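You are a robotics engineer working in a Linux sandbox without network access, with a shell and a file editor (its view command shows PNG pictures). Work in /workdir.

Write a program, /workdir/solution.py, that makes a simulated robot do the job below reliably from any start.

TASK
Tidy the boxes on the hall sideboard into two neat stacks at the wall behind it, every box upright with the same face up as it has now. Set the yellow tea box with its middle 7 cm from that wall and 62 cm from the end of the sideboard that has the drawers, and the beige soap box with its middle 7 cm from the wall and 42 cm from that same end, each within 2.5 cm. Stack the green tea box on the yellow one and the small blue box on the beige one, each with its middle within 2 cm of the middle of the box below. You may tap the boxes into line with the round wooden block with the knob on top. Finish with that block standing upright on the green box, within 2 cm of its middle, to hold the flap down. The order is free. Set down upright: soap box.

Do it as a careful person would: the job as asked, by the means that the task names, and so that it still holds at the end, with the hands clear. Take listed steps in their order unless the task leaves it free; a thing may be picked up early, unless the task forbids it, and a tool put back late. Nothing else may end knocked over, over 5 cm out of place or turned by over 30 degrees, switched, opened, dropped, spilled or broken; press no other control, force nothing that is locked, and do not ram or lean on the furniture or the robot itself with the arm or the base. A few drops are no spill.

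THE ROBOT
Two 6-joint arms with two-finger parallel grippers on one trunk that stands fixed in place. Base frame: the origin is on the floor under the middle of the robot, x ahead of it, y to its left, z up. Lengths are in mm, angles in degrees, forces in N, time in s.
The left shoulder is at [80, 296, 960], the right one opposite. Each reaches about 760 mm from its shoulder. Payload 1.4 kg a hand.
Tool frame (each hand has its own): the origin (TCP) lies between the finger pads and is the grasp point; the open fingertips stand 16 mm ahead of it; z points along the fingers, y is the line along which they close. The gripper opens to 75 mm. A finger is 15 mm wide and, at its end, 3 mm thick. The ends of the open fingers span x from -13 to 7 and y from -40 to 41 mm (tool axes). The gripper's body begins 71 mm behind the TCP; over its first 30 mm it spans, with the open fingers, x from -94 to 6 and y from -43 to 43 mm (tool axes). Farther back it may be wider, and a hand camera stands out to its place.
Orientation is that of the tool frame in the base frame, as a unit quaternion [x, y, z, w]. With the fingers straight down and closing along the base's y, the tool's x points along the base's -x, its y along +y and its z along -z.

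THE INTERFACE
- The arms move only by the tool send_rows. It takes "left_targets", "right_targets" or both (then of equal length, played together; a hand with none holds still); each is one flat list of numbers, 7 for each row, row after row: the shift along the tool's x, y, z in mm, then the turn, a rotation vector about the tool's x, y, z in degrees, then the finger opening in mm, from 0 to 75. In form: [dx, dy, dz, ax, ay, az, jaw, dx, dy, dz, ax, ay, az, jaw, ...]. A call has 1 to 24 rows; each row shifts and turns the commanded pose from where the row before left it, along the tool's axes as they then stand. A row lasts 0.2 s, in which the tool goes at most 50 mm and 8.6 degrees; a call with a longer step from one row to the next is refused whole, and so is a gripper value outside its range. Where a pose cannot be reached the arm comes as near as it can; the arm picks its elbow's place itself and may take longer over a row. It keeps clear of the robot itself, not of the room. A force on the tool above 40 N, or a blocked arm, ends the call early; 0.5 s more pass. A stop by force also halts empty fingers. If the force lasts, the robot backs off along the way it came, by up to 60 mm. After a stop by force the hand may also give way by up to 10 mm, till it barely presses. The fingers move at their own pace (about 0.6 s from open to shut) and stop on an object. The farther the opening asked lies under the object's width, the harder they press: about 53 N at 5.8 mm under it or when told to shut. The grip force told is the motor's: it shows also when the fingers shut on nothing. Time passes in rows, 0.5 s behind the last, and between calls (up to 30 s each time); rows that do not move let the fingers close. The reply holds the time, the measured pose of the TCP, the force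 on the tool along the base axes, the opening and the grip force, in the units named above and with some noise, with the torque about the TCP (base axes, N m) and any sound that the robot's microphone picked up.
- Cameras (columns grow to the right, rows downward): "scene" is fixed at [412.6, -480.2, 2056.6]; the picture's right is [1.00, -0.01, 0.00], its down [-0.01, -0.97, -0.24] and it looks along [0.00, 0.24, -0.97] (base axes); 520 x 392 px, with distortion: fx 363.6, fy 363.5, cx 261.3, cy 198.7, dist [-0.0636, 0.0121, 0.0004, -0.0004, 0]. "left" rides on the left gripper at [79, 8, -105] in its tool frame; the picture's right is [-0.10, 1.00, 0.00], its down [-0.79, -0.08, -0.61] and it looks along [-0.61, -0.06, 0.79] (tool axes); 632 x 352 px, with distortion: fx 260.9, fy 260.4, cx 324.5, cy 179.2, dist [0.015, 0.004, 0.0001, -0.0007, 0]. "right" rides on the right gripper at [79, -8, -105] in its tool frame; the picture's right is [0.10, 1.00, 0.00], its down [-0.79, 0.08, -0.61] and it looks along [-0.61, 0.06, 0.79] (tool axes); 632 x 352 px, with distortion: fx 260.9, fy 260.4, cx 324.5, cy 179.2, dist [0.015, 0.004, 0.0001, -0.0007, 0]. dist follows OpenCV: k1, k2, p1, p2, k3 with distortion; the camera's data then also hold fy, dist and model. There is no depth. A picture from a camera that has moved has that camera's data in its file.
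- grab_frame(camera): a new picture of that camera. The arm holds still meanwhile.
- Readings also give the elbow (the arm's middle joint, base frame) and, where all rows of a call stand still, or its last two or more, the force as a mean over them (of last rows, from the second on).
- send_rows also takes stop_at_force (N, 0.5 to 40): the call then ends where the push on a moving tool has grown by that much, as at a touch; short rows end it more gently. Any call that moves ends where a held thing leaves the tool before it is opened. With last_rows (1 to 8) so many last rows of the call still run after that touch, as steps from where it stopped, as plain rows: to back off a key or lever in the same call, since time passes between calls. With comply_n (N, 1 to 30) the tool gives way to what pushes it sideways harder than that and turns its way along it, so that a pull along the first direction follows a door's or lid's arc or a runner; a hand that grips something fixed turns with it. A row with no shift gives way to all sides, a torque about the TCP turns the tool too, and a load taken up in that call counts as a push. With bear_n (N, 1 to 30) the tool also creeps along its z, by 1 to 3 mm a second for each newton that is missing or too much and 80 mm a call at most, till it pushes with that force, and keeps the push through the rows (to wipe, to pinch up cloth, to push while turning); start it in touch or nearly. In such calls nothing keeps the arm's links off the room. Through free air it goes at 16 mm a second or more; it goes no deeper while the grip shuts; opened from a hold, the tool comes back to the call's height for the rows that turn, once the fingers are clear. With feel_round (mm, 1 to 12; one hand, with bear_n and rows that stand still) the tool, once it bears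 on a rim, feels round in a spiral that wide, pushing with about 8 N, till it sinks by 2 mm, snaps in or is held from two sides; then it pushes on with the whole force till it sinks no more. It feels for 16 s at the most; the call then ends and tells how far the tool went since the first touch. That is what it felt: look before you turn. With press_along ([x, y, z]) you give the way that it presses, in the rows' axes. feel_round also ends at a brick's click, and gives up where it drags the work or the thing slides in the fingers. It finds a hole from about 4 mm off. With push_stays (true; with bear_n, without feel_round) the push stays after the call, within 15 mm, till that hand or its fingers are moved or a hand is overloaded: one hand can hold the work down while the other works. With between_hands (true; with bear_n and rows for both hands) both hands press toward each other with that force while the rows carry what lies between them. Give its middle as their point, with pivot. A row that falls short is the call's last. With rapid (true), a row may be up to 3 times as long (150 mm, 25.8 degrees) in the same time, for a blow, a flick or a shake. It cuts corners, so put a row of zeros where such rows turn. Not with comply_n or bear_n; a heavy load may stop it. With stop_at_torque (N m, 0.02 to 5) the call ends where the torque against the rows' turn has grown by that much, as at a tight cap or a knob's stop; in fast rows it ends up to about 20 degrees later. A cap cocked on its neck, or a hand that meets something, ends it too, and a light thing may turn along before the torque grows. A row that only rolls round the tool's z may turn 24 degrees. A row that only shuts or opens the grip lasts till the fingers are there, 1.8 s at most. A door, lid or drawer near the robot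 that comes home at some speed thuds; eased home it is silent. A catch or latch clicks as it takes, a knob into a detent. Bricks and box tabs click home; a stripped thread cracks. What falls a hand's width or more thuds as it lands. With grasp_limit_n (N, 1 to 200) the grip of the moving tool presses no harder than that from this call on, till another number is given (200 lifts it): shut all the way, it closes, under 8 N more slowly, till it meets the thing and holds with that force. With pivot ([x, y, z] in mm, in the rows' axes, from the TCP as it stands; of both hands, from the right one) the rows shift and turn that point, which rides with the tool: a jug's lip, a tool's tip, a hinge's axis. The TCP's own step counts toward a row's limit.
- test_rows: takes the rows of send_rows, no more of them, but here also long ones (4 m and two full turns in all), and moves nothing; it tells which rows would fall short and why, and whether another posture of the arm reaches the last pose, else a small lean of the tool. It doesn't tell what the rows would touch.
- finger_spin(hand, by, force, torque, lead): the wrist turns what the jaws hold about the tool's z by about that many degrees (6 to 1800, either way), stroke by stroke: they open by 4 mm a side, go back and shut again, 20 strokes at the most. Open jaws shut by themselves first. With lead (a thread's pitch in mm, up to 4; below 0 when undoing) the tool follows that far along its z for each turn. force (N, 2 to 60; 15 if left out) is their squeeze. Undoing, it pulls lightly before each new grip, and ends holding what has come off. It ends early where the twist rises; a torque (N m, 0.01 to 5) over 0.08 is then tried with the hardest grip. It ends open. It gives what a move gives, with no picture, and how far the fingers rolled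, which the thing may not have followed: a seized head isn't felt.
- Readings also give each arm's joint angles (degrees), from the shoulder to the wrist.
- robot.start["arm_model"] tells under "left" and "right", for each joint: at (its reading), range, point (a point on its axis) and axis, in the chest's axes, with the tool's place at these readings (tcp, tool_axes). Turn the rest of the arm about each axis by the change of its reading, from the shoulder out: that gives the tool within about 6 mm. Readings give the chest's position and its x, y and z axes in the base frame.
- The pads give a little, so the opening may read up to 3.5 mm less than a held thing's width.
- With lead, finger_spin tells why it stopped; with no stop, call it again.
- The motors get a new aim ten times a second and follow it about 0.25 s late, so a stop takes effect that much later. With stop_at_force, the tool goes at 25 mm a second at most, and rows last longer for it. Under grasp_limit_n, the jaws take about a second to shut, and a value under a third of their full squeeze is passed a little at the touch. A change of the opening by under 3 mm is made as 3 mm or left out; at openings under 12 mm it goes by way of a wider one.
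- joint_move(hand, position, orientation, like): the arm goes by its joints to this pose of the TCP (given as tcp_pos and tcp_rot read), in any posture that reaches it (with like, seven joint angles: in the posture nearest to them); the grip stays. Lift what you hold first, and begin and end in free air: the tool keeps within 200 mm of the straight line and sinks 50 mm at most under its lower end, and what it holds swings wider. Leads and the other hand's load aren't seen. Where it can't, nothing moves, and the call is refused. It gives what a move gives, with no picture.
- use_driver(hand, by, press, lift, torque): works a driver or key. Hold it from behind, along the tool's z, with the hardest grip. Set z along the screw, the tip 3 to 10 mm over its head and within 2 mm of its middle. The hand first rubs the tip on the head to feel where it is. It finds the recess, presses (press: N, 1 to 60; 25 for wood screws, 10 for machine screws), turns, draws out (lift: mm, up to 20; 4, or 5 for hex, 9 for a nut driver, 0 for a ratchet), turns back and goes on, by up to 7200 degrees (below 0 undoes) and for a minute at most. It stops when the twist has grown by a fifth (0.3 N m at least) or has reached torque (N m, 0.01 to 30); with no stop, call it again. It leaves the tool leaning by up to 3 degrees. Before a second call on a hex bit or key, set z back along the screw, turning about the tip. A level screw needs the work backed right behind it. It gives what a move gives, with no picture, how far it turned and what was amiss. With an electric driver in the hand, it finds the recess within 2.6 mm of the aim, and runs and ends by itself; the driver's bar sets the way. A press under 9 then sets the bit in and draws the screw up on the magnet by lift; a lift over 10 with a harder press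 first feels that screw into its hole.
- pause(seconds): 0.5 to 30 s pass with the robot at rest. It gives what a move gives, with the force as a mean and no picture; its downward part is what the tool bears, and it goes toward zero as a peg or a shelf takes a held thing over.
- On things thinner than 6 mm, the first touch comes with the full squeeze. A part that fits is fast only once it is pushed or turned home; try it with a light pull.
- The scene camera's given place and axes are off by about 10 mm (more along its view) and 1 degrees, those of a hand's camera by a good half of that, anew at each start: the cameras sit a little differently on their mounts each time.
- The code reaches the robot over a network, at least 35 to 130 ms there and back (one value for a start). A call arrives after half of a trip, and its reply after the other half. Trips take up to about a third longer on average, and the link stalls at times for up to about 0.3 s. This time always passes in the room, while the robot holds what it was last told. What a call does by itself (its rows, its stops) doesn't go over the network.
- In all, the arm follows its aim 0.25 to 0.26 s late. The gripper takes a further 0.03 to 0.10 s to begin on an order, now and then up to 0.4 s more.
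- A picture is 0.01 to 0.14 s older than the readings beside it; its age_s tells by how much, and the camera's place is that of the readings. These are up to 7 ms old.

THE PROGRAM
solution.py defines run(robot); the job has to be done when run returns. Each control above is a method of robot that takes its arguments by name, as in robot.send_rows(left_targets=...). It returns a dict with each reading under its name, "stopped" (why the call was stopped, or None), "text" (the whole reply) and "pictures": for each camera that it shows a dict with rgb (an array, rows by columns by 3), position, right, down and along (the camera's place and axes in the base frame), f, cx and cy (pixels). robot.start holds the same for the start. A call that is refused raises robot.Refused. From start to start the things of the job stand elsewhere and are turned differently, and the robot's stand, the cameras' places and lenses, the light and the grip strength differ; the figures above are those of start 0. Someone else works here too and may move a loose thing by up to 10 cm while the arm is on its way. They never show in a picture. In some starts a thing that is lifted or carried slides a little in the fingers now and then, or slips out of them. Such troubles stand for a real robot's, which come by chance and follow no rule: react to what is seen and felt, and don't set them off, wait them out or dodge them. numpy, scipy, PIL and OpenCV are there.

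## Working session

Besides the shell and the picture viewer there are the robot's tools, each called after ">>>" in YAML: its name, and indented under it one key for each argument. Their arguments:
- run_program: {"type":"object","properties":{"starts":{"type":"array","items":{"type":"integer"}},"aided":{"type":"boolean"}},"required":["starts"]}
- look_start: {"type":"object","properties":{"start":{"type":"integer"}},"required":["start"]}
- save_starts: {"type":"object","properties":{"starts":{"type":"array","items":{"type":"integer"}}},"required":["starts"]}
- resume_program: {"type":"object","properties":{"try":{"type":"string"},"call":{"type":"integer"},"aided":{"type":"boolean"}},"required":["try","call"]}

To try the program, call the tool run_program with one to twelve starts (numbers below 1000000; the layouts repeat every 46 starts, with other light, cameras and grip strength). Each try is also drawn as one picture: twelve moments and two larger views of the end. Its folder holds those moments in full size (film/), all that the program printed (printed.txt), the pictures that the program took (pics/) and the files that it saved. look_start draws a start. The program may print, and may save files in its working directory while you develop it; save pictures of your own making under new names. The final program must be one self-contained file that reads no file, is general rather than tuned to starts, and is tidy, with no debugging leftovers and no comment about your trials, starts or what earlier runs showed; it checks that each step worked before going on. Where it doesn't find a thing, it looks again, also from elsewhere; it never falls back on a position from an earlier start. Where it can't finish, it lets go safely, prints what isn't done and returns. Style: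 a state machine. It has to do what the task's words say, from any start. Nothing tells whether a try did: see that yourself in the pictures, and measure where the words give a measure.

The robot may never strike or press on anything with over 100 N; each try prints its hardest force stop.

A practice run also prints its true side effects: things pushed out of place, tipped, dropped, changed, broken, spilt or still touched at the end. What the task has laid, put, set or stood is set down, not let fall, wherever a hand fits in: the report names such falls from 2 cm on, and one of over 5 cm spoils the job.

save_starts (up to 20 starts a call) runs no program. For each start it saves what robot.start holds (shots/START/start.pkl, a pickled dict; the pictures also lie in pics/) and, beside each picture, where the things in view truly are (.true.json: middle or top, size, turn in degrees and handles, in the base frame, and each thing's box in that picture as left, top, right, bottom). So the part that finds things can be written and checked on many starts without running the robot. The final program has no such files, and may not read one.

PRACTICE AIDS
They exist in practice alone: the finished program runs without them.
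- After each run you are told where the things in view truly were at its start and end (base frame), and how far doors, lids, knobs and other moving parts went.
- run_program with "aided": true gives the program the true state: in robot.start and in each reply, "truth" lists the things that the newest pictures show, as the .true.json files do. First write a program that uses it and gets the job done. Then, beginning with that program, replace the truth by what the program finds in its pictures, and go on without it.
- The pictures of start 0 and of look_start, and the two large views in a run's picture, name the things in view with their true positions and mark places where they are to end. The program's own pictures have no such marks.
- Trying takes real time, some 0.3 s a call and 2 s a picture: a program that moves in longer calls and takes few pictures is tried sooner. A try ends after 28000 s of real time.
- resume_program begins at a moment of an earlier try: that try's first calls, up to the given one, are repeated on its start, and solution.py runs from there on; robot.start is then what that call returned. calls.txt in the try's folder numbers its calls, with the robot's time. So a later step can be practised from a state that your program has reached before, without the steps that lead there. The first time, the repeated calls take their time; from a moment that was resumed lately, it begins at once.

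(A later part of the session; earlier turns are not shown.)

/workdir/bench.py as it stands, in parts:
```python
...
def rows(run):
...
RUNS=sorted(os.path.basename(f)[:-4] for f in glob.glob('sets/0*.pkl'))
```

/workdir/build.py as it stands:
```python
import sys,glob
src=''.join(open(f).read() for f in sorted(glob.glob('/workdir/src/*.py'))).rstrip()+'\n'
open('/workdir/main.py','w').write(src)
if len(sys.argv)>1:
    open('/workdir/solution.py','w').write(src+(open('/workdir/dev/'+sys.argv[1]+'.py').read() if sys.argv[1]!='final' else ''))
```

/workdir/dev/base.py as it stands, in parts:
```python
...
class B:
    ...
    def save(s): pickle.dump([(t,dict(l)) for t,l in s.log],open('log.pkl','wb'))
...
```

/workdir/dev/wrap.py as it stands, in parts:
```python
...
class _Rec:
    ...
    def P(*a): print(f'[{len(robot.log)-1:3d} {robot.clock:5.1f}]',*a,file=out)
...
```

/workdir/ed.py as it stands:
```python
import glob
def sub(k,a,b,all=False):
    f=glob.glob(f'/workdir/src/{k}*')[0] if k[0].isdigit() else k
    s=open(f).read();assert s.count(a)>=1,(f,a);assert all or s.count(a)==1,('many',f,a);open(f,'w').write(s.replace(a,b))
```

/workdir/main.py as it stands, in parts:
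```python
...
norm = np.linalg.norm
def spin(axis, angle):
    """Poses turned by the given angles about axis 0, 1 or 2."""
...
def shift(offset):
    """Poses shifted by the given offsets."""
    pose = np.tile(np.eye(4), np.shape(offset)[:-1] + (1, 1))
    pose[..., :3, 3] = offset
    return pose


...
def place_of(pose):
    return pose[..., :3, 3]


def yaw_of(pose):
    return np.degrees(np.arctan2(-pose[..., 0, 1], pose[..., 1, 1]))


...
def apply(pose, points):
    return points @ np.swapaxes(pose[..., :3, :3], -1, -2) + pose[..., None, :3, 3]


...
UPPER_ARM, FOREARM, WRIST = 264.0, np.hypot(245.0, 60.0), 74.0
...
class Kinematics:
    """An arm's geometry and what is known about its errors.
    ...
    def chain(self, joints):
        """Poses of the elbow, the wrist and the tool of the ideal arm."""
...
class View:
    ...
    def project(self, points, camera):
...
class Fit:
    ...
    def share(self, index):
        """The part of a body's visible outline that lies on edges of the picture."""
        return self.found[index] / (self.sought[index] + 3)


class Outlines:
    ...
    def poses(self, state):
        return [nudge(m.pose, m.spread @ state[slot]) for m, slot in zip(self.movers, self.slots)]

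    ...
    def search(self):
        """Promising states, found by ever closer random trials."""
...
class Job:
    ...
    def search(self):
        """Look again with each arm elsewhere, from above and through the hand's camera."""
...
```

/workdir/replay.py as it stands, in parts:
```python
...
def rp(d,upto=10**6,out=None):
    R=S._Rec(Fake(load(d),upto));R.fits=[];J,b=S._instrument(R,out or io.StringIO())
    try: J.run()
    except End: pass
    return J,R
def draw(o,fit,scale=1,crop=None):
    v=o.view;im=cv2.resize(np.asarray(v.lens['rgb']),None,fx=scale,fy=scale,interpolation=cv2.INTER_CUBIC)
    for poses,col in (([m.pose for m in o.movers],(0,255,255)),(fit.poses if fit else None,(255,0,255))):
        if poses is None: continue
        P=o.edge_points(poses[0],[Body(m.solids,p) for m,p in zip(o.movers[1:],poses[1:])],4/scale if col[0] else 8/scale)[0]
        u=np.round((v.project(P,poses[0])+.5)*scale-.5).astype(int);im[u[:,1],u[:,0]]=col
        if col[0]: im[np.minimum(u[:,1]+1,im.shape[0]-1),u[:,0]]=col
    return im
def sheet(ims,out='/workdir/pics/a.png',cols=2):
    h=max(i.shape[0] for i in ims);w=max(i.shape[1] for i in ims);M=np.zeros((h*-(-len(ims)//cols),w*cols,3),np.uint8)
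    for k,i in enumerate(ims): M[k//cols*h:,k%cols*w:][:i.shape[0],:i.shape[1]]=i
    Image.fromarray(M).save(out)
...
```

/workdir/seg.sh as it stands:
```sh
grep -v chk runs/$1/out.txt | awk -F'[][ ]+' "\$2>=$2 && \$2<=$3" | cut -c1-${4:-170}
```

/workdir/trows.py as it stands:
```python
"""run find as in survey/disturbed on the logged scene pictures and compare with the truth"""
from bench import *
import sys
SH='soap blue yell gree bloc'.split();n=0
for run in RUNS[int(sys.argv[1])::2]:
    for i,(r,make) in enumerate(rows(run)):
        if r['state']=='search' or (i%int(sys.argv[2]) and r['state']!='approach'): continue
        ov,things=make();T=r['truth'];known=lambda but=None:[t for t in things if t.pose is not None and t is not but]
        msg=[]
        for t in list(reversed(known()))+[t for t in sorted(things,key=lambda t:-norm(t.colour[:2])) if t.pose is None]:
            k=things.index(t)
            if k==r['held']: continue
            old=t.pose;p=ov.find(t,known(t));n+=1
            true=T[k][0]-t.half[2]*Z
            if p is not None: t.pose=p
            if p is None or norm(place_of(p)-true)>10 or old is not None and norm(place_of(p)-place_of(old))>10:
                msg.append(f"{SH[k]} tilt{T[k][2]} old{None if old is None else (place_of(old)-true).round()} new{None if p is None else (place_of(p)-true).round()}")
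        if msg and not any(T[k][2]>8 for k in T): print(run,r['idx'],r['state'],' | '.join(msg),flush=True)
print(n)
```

```bash
cd /workdir; awk -F'[][ ]+' '$2>=44 && $2<=60' runs/020_start117/out.txt | grep -v ' go ' | cut -c1-230; echo; awk -F'[][ ]+' '$2>=20 && $2<=38' runs/020_start116/out.txt | grep -v ' go ' | cut -c1-230
```

```text
[ 44  75.2]    loc l sc0.80 n301 blue0.94 bloc0.58 e[0.6 0.1 0. ] y-1 tilt 0/0
[ 44  75.2] RELEASE -> WITHDRAW 
[ 46  78.8] WITHDRAW -> SURVEY 
[ 47  78.8] SURVEY -> CHOOSE soap e[0.4 1.1 0. ] y0 tilt 0/0 | blue e[0.  1.9 0. ] y-4 tilt 0/0 | yell e[0.7 0.1 0. ] y0 tilt 0/0 | gree e[0.9 0.3 0. ] y-0 tilt 0/0 | bloc e[-0.1  0.3  0. ] y0 tilt 0/0
[ 47  78.8] CHOOSE -> APPROACH bloc:l p42 b0 h30 s-0 [500.1 124.1 890. ]>[404.2 405.7 890. ] z18 c14
[ 51  87.5]    chk blue 0.58 0.0 [508.2 348.1 890. ]
[ 51  87.5]    MOVED soap e[0.4 1.1 0. ] y0 tilt 0/0 | blue e[ 15.8 -18.2   0. ] y77 tilt 0/0 | yell e[0.7 0.1 0. ] y0 tilt 0/0 | gree e[0.9 0.3 0. ] y-0 tilt 0/0 | bloc e[-0.1  0.3  0. ] y0 tilt 0/0
[ 51  87.5] APPROACH -> WITHDRAW 
[ 53  91.9] WITHDRAW -> SURVEY 
[ 54  91.9]    chk blue 0.52 0.0 [523.7 326.8 890. ]
[ 54  91.9] SURVEY -> CHOOSE soap e[0.5 1.2 0. ] y0 tilt 0/0 | blue e[0.  1.9 0. ] y-3 tilt 0/0 | yell e[0.8 0.2 0. ] y0 tilt 0/0 | gree e[1.  0.3 0. ] y-0 tilt 0/0 | bloc e[-0.1  0.3  0. ] y0 tilt 0/0
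[ 54  91.9] CHOOSE -> APPROACH bloc:l p42 b0 h30 s-0 [500.1 124.1 890. ]>[404.2 405.7 890. ] z18 c14
[ 58 101.0]    chk blue 0.59 0.0 [508.1 347.9 890. ]
[ 58 101.0]    MOVED soap e[0.5 1.2 0. ] y0 tilt 0/0 | blue e[ 15.7 -18.1   0. ] y77 tilt 0/0 | yell e[0.8 0.2 0. ] y0 tilt 0/0 | gree e[1.  0.3 0. ] y-0 tilt 0/0 | bloc e[-0.1  0.3  0. ] y0 tilt 0/0
[ 58 101.0] APPROACH -> WITHDRAW 
[ 60 105.9] WITHDRAW -> SURVEY 

[ 21  35.5] CALIBRATE -> SURVEY 
[ 22  35.5] SURVEY -> CHOOSE soap e[-0.4  1.2  0. ] y-0 tilt 0/0 | blue e[-1.1  0.2  0. ] y-4 tilt 0/0 | yell e[-1.5  0.8  0. ] y-0 tilt 0/0 | gree e[-1.5  0.8  0. ] y-0 tilt 0/0 | bloc e[-0.7  0.5  0. ] y-0 tilt 0/0
[ 22  35.5] CHOOSE -> APPROACH blue:r p27 b10 h64 s-0 [509.2 128.3 890. ]>[465.3 -63.9 890. ] z18 c9
[ 24  43.8]    chk bloc 0.4 0.0 [574.2 -67.7 890. ]
[ 26  46.5]    chk bloc 0.31 0.0 [574.3 -68.  890. ]
[ 26  46.5]    MOVED soap e[-0.4  1.2  0. ] y-0 tilt 0/0 | blue e[-1.1  0.2  0. ] y-4 tilt 0/0 | yell e[-1.5  0.8  0. ] y-0 tilt 0/0 | gree e[-1.5  0.8  0. ] y-0 tilt 0/0 | bloc e[-153.6   13.3    0. ] y-0 tilt 0/0
[ 26  46.5] APPROACH -> WITHDRAW 
[ 28  53.0] WITHDRAW -> SURVEY 
[ 29  53.0]    chk bloc 0.4 0.0 [420.8 -55.5 890. ]
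[ 29  53.0] SURVEY -> CHOOSE soap e[-0.5  1.2  0. ] y-0 tilt 0/0 | blue e[-1.3  0.3  0. ] y-5 tilt 0/0 | yell e[-1.6  0.8  0. ] y0 tilt 0/0 | gree e[-1.6  0.7  0. ] y-0 tilt 0/0 | bloc e[-1.   0.7  0. ] y-0 tilt 0/0
[ 29  53.0] CHOOSE -> APPROACH blue:r p27 b10 h64 s-0 [509.  128.4 890. ]>[465.3 -63.9 890. ] z18 c9
[ 31  61.0]    chk bloc 0.42 0.0 [573.9 -68.  890. ]
[ 33  64.0]    chk bloc 0.31 0.0 [574.2 -68.2 890. ]
[ 35  66.9]    chk bloc 0.33 0.0 [574.1 -67.8 890. ]
[ 35  66.9]    MOVED soap e[-0.5  1.2  0. ] y-0 tilt 0/0 | blue e[-1.3  0.3  0. ] y-5 tilt 0/0 | yell e[-1.6  0.8  0. ] y0 tilt 0/0 | gree e[-1.6  0.7  0. ] y-0 tilt 0/0 | bloc e[-152.6   15.     0. ] y-0 tilt 0/0
[ 35  66.9] APPROACH -> WITHDRAW 
[ 37  73.7] WITHDRAW -> SURVEY 
[ 38  73.7]    chk bloc 0.39 0.0 [420.8 -54.3 890. ]
[ 38  73.7] SURVEY -> CHOOSE soap e[-0.4  1.2  0. ] y-0 tilt 0/0 | blue e[-1.4  0.5  0. ] y-5 tilt 0/0 | yell e[-1.6  0.8  0. ] y-0 tilt 0/0 | gree e[-1.5  0.8  0. ] y-0 tilt 0/0 | bloc e[-1.   0.2  0. ] y-0 tilt 0/0
[ 38  73.7] CHOOSE -> APPROACH blue:r p27 b10 h64 s-0 [508.9 128.5 890. ]>[465.3 -63.9 890. ] z18 c9
```

```bash
cd /workdir && ./seg.sh 020_start120 44 80 200; grep -E 'SURVEY' runs/020_start120/out.txt | grep CHOOSE | cut -c1-100
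```

```text
[ 44  74.5] WITHDRAW -> SURVEY 
[ 45  74.5] SURVEY -> CHOOSE soap e[-0.  2.  0.] y-0 tilt 0/0 | blue e[-1.7  1.3  0. ] y1 tilt 0/0 | yell e[-0.5  0.2  0. ] y-0 tilt 0/0 | gree e[-0.8  2.   0. ] y-1 tilt 0/0 | bloc e[-0.3  0.5  0. ] 
[ 45  74.5] CHOOSE -> APPROACH blue:l p24 b0 h64 s0 [460.6 137.4 890. ]>[669.3  27.1 950. ] z18 c7
[ 46  80.7]    go l 20 [ 459.7  158.2 1022.3] err [-0.6  0.6  1.2] F [1.0, 0.4, 0.2] w 58.4 0.0
[ 47  80.7] APPROACH -> ALIGN 
[ 48  80.7]    loc l sc0.83 n313 soap0.87 blue0.82 gree0.66 e[-1.5  1.7  0. ] y0 tilt 0/0
[ 49  83.3]    go l 5 [ 461.7  155.9 1011.9] err [0.9 1.4 2.4] F [1.4, 0.8, 1.3] w 58.4 0.0
[ 50  83.3]    loc l sc0.83 n283 soap0.85 blue0.88 gree0.64 e[-1.6  1.3  0. ] y1 tilt 0/0
[ 51  85.0]    go l 4 [ 460.4  154.6 1007.2] err [-0.   0.6 -2.4] F [1.5, 0.6, 0.1] w 58.4 0.0
[ 51  85.0] ALIGN -> GRASP 
[ 52  87.2]    go l 8 [460.4 138.3 952. ] err [-0.2  0.8 -2. ] F [2.7, 1.1, 0.0] w 58.4 0.0
[ 53  87.2]    loc l sc0.91 n336 soap0.89 blue0.96 e[-2.7  1.8  0. ] y1 tilt 0/0
[ 54  90.7]    go l 2 [459.3 138.1 951. ] err [-0.6  0.5 -2.5] F [1.7, 1.0, 0.3] w 25.2 12.4
[ 54  90.7] GRASP -> LIFT 
[ 55  92.5]    go l 6 [459.3 138.6 965.8] err [ 0.1  0.5 -3.3] F [1.5, 0.6, -0.9] w 25.2 12.5
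[ 55  92.5] LIFT -> CARRY 
[ 56  92.5]    held sc0.74 n135 [-0.1 -0.5 -1.   0.5  1.2  0.7]
[ 57  92.5]    loc l sc0.91 n198 soap0.84 e[-3.   1.3 -0.3] y0 tilt 2/1
[ 59 103.4]    go l 39 [ 563.7   27.5 1031. ] err [-0.5  2.   1.5] F [-3.0, 2.8, -2.2] w 25.2 11.9
[ 59 103.4] CARRY -> CARRY True e[-99.7 113.9 -61.8] y-90 tilt 2/1 [668.5  27.2 950. ] grip[-0.3 -0.5 61.5] p25
[ 60 103.4]    held sc0.76 n134 [-0.1  0.1 -0.1 -0.1  0.4 -0. ]
[ 61 103.4]    loc l sc0.81 n42  e[4.2 4.9 3.1] y1 tilt 1/1
[ 62 107.7]    go l 9 [ 667.6   26.6 1027. ] err [-0.5 -0.3 -2.4] F [3.9, -2.9, 0.9] w 25.2 12.0
[ 62 107.7] CARRY -> CARRY True e[-99.   10.4   5. ] y1 tilt 0/2 [668.5  27.2 950. ] grip[-0.4 -0.3 61.4] p25
[ 63 107.7]    held sc0.76 n134 [-0.1  0.  -0.1  0.1  0.2  0.1]
[ 64 107.7]    loc l nofit  e[5.5 9.1 2.2] y1 tilt 3/2
[ 64 107.7] CARRY -> SET_DOWN True e[5.5 9.1 2.2] y1 tilt 3/2 [668.5  27.2 950. ] grip[-0.4 -0.3 61.4] p26
[ 65 111.4]    go l 6 [ 667.7   26.2 1013.3] err [-0.3 -0.7 -2.1] F [-2.2, 0.5, -1.8] w 25.2 12.2
[ 66 113.0]    go l 5 [ 668.2   26.  1012.6] err [ 0.1 -0.8  3.2] F [-7.4, 2.7, -2.6] w 25.2 12.4
[ 66 113.0] SET_DOWN -> RELEASE 
[ 67 114.5]    go l 2 [ 668.1   25.7 1013. ] err [-0.  -1.2  3.6] F [2.3, -1.0, 0.2] w 58.2 0.1
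[ 68 117.1]    go l 10 [ 594.1   24.3 1037.2] err [-0.   0.4 -6.6] F [1.8, -1.0, 0.8] w 58.2 0.0
[ 69 117.1]    loc l sc0.87 n101 soap0.81 blue0.96 e[5.7 5.5 0. ] y4 tilt 0/0
[ 69 117.1] RELEASE -> WITHDRAW 
[ 70 121.4]    go l 17 [ 270.1  281.7 1078.3] err [-0.  0. -0.] F [-0.2, -3.3, 1.8] w 58.2 0.1
[ 71 122.1] WITHDRAW -> SURVEY 
[ 72 122.1] SURVEY -> CHOOSE soap e[-0.7  3.5  0. ] y1 tilt 0/0 | blue e[0.7 1.9 0. ] y1 tilt 0/0 | yell e[-0.5  0.2  0. ] y-0 tilt 0/0 | gree e[-0.8  2.   0. ] y-1 tilt 0/0 | bloc e[-0.3  0.4  0. ] y
[ 72 122.1] CHOOSE -> APPROACH gree:r p42 b14 h34 s-0 [ 462.5 -174.9  890. ]>[455.3  55.1 890. ] z18 c15
[ 73 129.1]    go r 9 [ 374.2 -173.9 1018.5] err [-0.  -0.3 -1.8] F [-1.0, 0.2, -0.1] w 75.0 0.1
[ 75 131.7]    go r 5 [ 373.6 -174.6  989.8] err [-0.6 -1.  -1.1] F [-1.3, -0.6, -1.2] w 75.0 0.0
[ 76 131.7] APPROACH -> ALIGN 
[ 77 131.7]    loc r sc0.81 n488 soap0.75 yell0.84 gree0.97 bloc0.60 e[0.8 1.2 0. ] y-0 tilt 0/0
[ 78 134.6]    go r 5 [ 384.1 -176.1  980.4] err [-0.6 -0.6 -2.4] F [0.6, 0.8, 2.1] w 75.0 0.2
[ 79 134.6]    loc r sc0.82 n489 soap0.76 yell0.82 gree0.97 bloc0.61 e[0.6 1.4 0. ] y-0 tilt 0/0
[ 79 134.6] ALIGN -> GRASP 
[ 80 137.8]    go r 11 [ 450.2 -175.5  924.8] err [ 0.2 -0.1  0.8] F [-1.0, 0.9, -0.3] w 75.0 0.1
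[ 20  31.6] SURVEY -> CHOOSE soap e[-0.2  1.1  0. ] y1 tilt 0/0 | blue e[-1.6  1.5  0. ] y1 tilt 0/0
[ 45  74.5] SURVEY -> CHOOSE soap e[-0.  2.  0.] y-0 tilt 0/0 | blue e[-1.7  1.3  0. ] y1 tilt 0/0 |
[ 72 122.1] SURVEY -> CHOOSE soap e[-0.7  3.5  0. ] y1 tilt 0/0 | blue e[0.7 1.9 0. ] y1 tilt 0/0 | 
[ 97 165.6] SURVEY -> CHOOSE soap e[0.1 1.7 0. ] y-0 tilt 0/0 | blue e[0.5 1.8 0. ] y0 tilt 0/0 | ye
[124 203.7] SURVEY -> CHOOSE soap e[2.6 1.5 0. ] y0 tilt 0/0 | blue e[0.5 1.9 0. ] y0 tilt 0/0 | yel
[150 251.0] SURVEY -> CHOOSE soap e[2.6 2.  0. ] y0 tilt 0/0 | blue e[0.5 1.8 0. ] y0 tilt 0/0 | yel
[182 303.1] SURVEY -> CHOOSE soap e[2.4 2.  0. ] y0 tilt 0/0 | blue e[0.5 1.8 0. ] y0 tilt 0/0 | yel
[213 353.9] SURVEY -> CHOOSE soap e[1.7 1.9 0. ] y-0 tilt 0/0 | blue e[0.5 1.8 0. ] y0 tilt 0/0 | ye
```

```bash
cd /workdir && cat > g.py <<'E'
from replay import *
ims=[]
for d,c0,c,k in (('020_start117',47,51,1),('020_start116',22,26,4)):
    J,R=rp(d,c)
    t=J.things[k]
    for cc in (c0,c):
        F=[f for f in R.fits if f[0]==cc and f[1]=='chk' and f[3] is not None and f[2].movers[1].solids is t.solids]
        for f in F: print(d,cc,place_of(f[3].poses[1]),round(yaw_of(f[3].poses[1])),round(f[3].share(0),2))
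        v=F[0][2].view;u=v.project(place_of(F[0][3].poses[1])[None],F[0][3].poses[0])[0].astype(int)
        crop=lambda im:im[max(u[1]-55,0)*4:(u[1]+55)*4,max(u[0]-65,0)*4:(u[0]+65)*4]
        ims.append(crop(draw(*F[0][2:],scale=4)))
    best=min(F,key=lambda f:norm(place_of(f[3].poses[1])-place_of(t.pose)))
    ims.append(crop(draw(*best[2:],scale=4)))
sheet(ims,cols=3)
E
OMP_NUM_THREADS=1 python g.py
```

```text
020_start117 47 [507.2 346.7 890. ] -4 0.92
020_start117 51 [508.2 348.1 890. ] -3 0.57
020_start117 51 [523.  326.5 890. ] 77 0.67
020_start117 51 [525.  355.1 890. ] 88 0.43
020_start117 51 [499.1 302.4 890. ] 33 0.43
020_start117 51 [548.7 342.2 890. ] 170 0.38
020_start116 22 [572.6 -68.4 890. ] -1 0.65
020_start116 22 [572.2 -68.6 890. ] -1 0.68
020_start116 22 [ 422.1 -191.6  890. ] 0 0.33
020_start116 22 [ 421.7 -147.6  890. ] 0 0.28
020_start116 22 [421.8   0.4 890. ] 0 0.19
020_start116 22 [ 547.7 -175.1  962. ] 1 0.32
020_start116 22 [ 480.8 -171.1  962. ] 0 0.33
020_start116 22 [ 515.1 -175.2  962. ] 0 0.12
020_start116 22 [ 481.7 -204.1  962. ] 0 0.33
020_start116 26 [574.3 -68.  890. ] -1 0.47
020_start116 26 [421.  -22.5 890. ] 0 0.32
020_start116 26 [419.7 -55.6 890. ] 0 0.42
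020_start116 26 [419.7 -55.6 890. ] 0 0.42
020_start116 26 [574.7 -67.6 890. ] 0 0.49
020_start116 26 [ 481.4 -177.2  962. ] 0 0.41
020_start116 26 [ 546.3 -170.2  962. ] 1 0.36
020_start116 26 [ 520.7 -174.9  962. ] 0 0.14
020_start116 26 [ 482.4 -203.1  962. ] 0 0.36
```

View /workdir/pics/a.png

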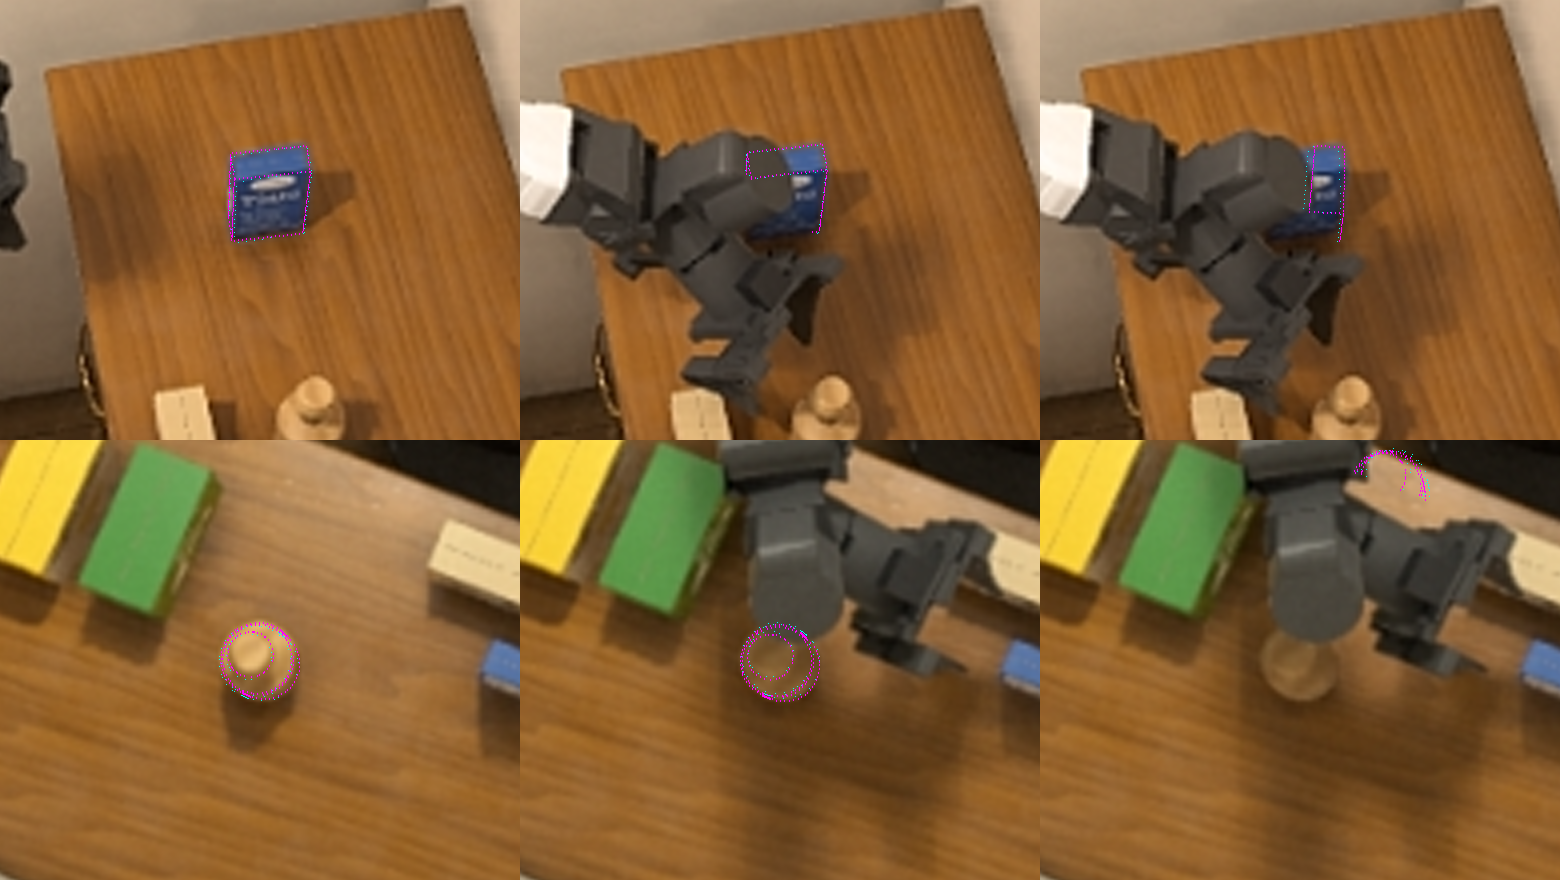

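```bash
cd /workdir && cat > scr.py <<'E'
from bench import *
from PIL import Image
import sys
def overlay(ov,scale=2):
    im=cv2.resize(np.asarray(ov.view.lens['rgb']),None,fx=scale,fy=scale,interpolation=cv2.INTER_CUBIC);c=None
    for b in ov.screens:
        for s in b.solids:
            u=(ov.view.project(s.ends.reshape(-1,3),ov.camera)+.5)*scale-.5
            cv2.polylines(im,[cv2.convexHull(u.astype(np.int32))],True,(255,0,255),1)
    return im
rng=np.random.default_rng(int(sys.argv[1]));ims=[]
for run in rng.choice(RUNS,12,replace=False):
    R=[(r,m) for r,m in rows(run) if r['state'] in('approach','carry')]
    r,m=R[rng.integers(len(R))];ov,_=m();im=overlay(ov)
    a=max(r['arms'],key=lambda a:abs(a[3][1]-10)+abs(a[3][0]));K=Kinematics(a[0],a[1]);K.errors=a[2]
    tips=[Kinematics(x[0],x[1]).chain(x[3]) for x in r['arms']];w=max(tips,key=lambda c:c[2][0,3])[1]
    u=(ov.view.project(place_of(w)[None],ov.camera)[0]*2).astype(int);P=np.pad(im,((200,200),(200,200),(0,0)))
    u=np.clip(u,0,(im.shape[1],im.shape[0]));ims.append(P[u[1]+20:u[1]+380,u[0]+10:u[0]+390])
Image.fromarray(np.vstack([np.hstack(ims[i:i+4]) for i in (0,4,8)])).save('pics/a.png')
E
OMP_NUM_THREADS=1 python scr.py 0
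```

```text
(no output)
```

View /workdir/pics/a.png

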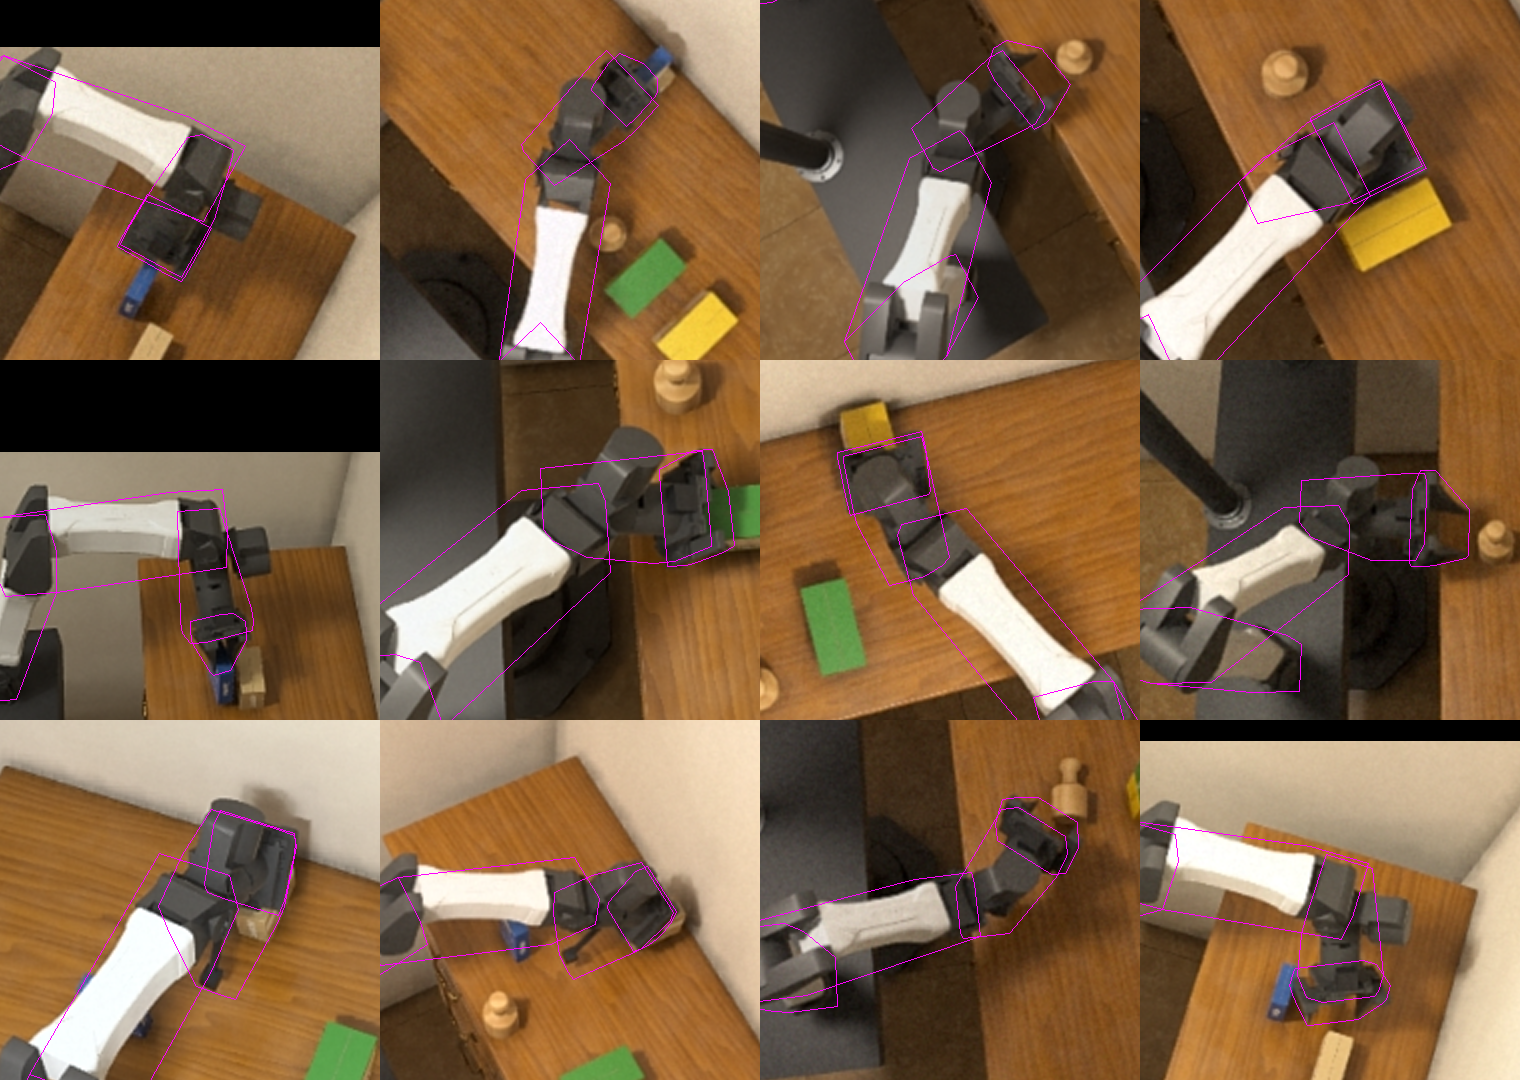

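```bash
cd /workdir && python - <<'E'
from ed import sub
sub('30','''        wrist = elbow @ spin(1, c) @ shift((-60, 0, 245))
        tool = (wrist @ spin(1, d) @ shift(WRIST * Z) @ spin(0, self.side * (e - 90))
''','''        wrist = elbow @ spin(1, c) @ shift((-60, 0, 245)) @ spin(1, d)
        tool = (wrist @ shift(WRIST * Z) @ spin(0, self.side * (e - 90))
''')
sub('30','''"""Centres and radii of balls that fill the hand and the forearm."""''','''"""Centres and radii of balls that fill the hand, the wrist's motor and the forearm."""''')
sub('30','''        return (np.concatenate([apply(tool, hand[:, :3]), forearm], -2),
                np.r_[hand[:, 3], np.full(5, 50.0)])
''','''        motor = apply(wrist, np.array([[-65, 0, WRIST]])) + self.errors[6:9]
        return (np.concatenate([apply(tool, hand[:, :3]), motor, forearm], -2),
                np.r_[hand[:, 3], 42.0, np.full(5, 50.0)])
''')
E
python build.py; OMP_NUM_THREADS=1 python scr.py 0
```

```text
(no output)
```

View /workdir/pics/a.png

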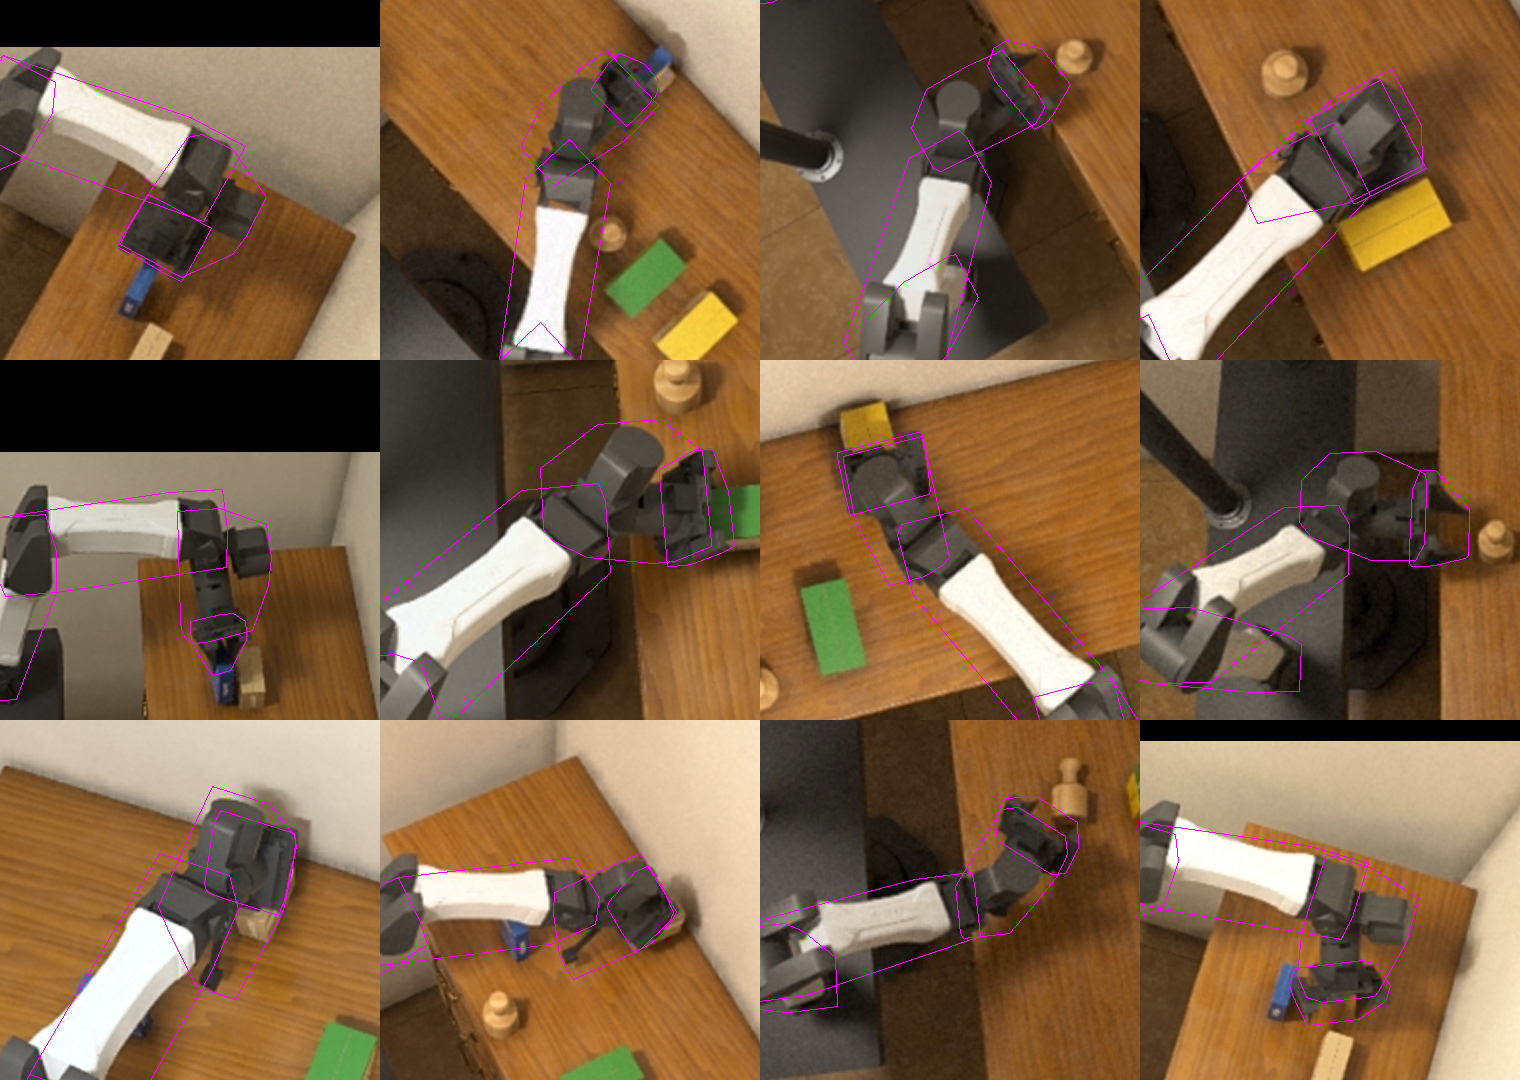

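```bash
cd /workdir && python build.py wrap && export OMP_NUM_THREADS=1; cat > g.py <<'E'
from replay import *
for d,c in (('020_start117',51),('020_start116',26)):
    o=io.StringIO();J,R=rp(d,c,o);print('\n'.join(l[:150] for l in o.getvalue().split('\n')[-5:]))
E
python g.py; cat > errs.py <<'E'
import glob,re,sys,numpy as np
np.set_printoptions(precision=1,suppress=True,linewidth=160)
rows={}
for b in sys.argv[1:]:
  for f in sorted(glob.glob(f'runs/{b}_start*/out.txt')):
    name=None;last=''
    for l in open(f):
        m=re.search(r'CHOOSE -> APPROACH (\w+):',l)
        if m: name=m[1]
        if ' loc ' in l: last=l
        m=re.search(r'CARRY -> SET_DOWN True e\[([^\]]*)\]',l)
        if m: rows.setdefault(name,[]).append((np.array(m[1].split(),float),f[5:-8],l[:5],last[12:60]))
for n,r in rows.items():
    E=np.array([x[0] for x in r]);print(n,len(E),'mean',E.mean(0),'sd',E.std(0),'max',abs(E).max(0))
    for x in sorted(r,key=lambda x:-np.linalg.norm(x[0][:2]))[:3]: print('    ',*x)
E
python errs.py 018 019 020
```

```text
[ 48  85.0]    go l 11 [ 457.3  166.9 1019.2] err [-0.6  1.  -1.1] F [0.0, -0.1, 0.1] w 75.1 0.1
[ 49  85.0]    chk blue 0.0 1.0 [507.2 346.7 890. ]
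[ 50  87.5]    go l 6 [456.5 165.6 972.6] err [-1.4 -0.4 -1. ] F [-4.2, 1.3, -2.8] w 75.1 0.0
[ 51  87.5] APPROACH -> ALIGN 

[ 23  43.8]    go r 18 [ 504.2   56.7 1055.7] err [0.5 0.6 3.7] F [6.1, 2.5, 2.6] w 58.1 0.0
[ 24  43.8]    chk bloc 0.43 0.09 [574. -68. 890.]
[ 25  46.5]    go r 6 [ 503.6   56.3 1012.3] err [-0.1  0.2 -6.8] F [-3.1, -0.9, -2.2] w 58.1 0.0
[ 26  46.5]    chk bloc 0.36 0.16 [574.2 -68.1 890. ]

soap 36 mean [-0.6 -0.3  2.1] sd [1.9 2.  1.1] max [5.2 4.1 4.9]
     [5.2 0.4 2.5] 020_start119 [ 64     loc l sc0.89 n84  e[4.6 0.4 0.6] y-0 tilt 1/0
     [-1.1 -4.1  1.7] 020_start115 [ 92     loc l sc0.87 n67  e[-1. -4.  2.] y-1 tilt 1/1
     [-0.9 -3.9  3. ] 018_start95 [ 69     loc l sc0.88 n78  e[ 0.  -4.1  4.5] y-0 tilt 
blue 36 mean [1.8 1.  1.5] sd [1.6 1.7 0.7] max [6.9 9.1 3.6]
     [5.5 9.1 2.2] 020_start120 [ 64     loc l nofit  e[5.5 9.1 2.2] y1 tilt 3/2

     [6.9 2.3 2.2] 020_start117 [152     loc l sc0.70 n24  e[6.9 2.3 2.2] y0 tilt 3/3

     [ 4.   2.2 -0.2] 018_start38 [ 67     loc l sc0.89 n113 soap0.91 e[1.1 4.1 0.8] y1 
yell 36 mean [ 2.3 -0.4  1.9] sd [1.1 1.5 1.1] max [5.8 3.5 3.7]
     [ 5.8 -0.1  0. ] 019_start105 [176     loc r sc0.90 n115 soap0.87 blue0.89 e[3.1 1.7
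     [ 2.9 -3.5  0.3] 018_start92 [174     loc r sc0.86 n109 soap0.76 blue0.88 e[ 2.8 -1
     [ 4.2 -1.   0.7] 019_start103 [170     loc r sc0.84 n114 soap0.73 blue0.83 e[1.7 0.6
gree 36 mean [1.8 0.1 2.1] sd [1.3 1.4 1.3] max [6.5 3.5 4.9]
     [6.5 0.6 2.1] 020_start118 [192     loc l sc0.89 n79 blue0.91 yell0.94 e[2.3 0.9 
     [ 5.7 -1.2  1.2] 018_start98 [182     loc r sc0.80 n200 soap0.64 blue0.89 yell0.82 
     [ 3.2 -3.5  4.9] 018_start99 [210     loc r sc0.25 n84  e[ 5.1 -0.3  4.9] y0 tilt 0
bloc 36 mean [ 0.3 -0.1  0.4] sd [1.  1.8 0.5] max [2.4 5.8 2.6]
     [-1.1  5.8 -0.6] 020_start117 [243     loc l sc0.86 n114 gree0.92 e[-0.8  4.   0.7] 
     [ 1.5 -3.2 -0.1] 018_start99 [253     loc r sc0.87 n141 blue0.89 gree0.89 e[ 2.3 -2
     [ 0.1 -3.4  0.5] 020_start123 [246     loc r sc0.79 n152 blue0.88 gree0.81 e[-1.1 -2
```

```bash
cd /workdir && export OMP_NUM_THREADS=1; (timeout 570 python trows.py 0 7 > /tmp/tr0.txt 2>&1 & timeout 570 python trows.py 1 7 > /tmp/tr1.txt 2>&1; wait); cat /tmp/tr0.txt /tmp/tr1.txt | cut -c1-170 | head -40
```

```text
014_start22 196 approach bloc tilt0 old[-20.  62.   0.] new[-0.  1.  0.]
930
014_start18 22 approach soap tilt0 old[ 62. -55.   0.] new[-1.  1.  0.]
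014_start28 22 approach bloc tilt0 old[  4. -86.   0.] new[-0. -0.  0.]
633
```

```bash
cd /workdir && export OMP_NUM_THREADS=1; (timeout 570 python mc.py 200 216 > /tmp/offA.txt &  timeout 570 python mc.py 216 232 > /tmp/offB.txt; wait); cat /tmp/offA.txt /tmp/offB.txt | awk '{print $1,$3,$4}' | tr '\n' ';'; grep -c NOHOME /tmp/offA.txt /tmp/offB.txt; cp solution.py sol_021.py
```

```text
200 OK n=9;201 OK n=10;202 OK n=9;203 OK n=9;204 OK n=9;205 OK n=8;206 OK n=9;207 OK n=8;208 OK n=10;209 OK n=9;210 OK n=9;211 OK n=10;212 OK n=9;213 OK n=9;214 OK n=10;215 OK n=10;216 OK n=9;217 OK n=10;218 OK n=9;219 OK n=6;220 OK n=9;221 OK n=10;222 OK n=9;223 OK n=10;224 OK n=10;225 OK n=9;226 OK n=7;227 OK n=8;228 OK n=7;229 OK n=9;230 OK n=8;231 OK n=8;/tmp/offA.txt:0
/tmp/offB.txt:0
```

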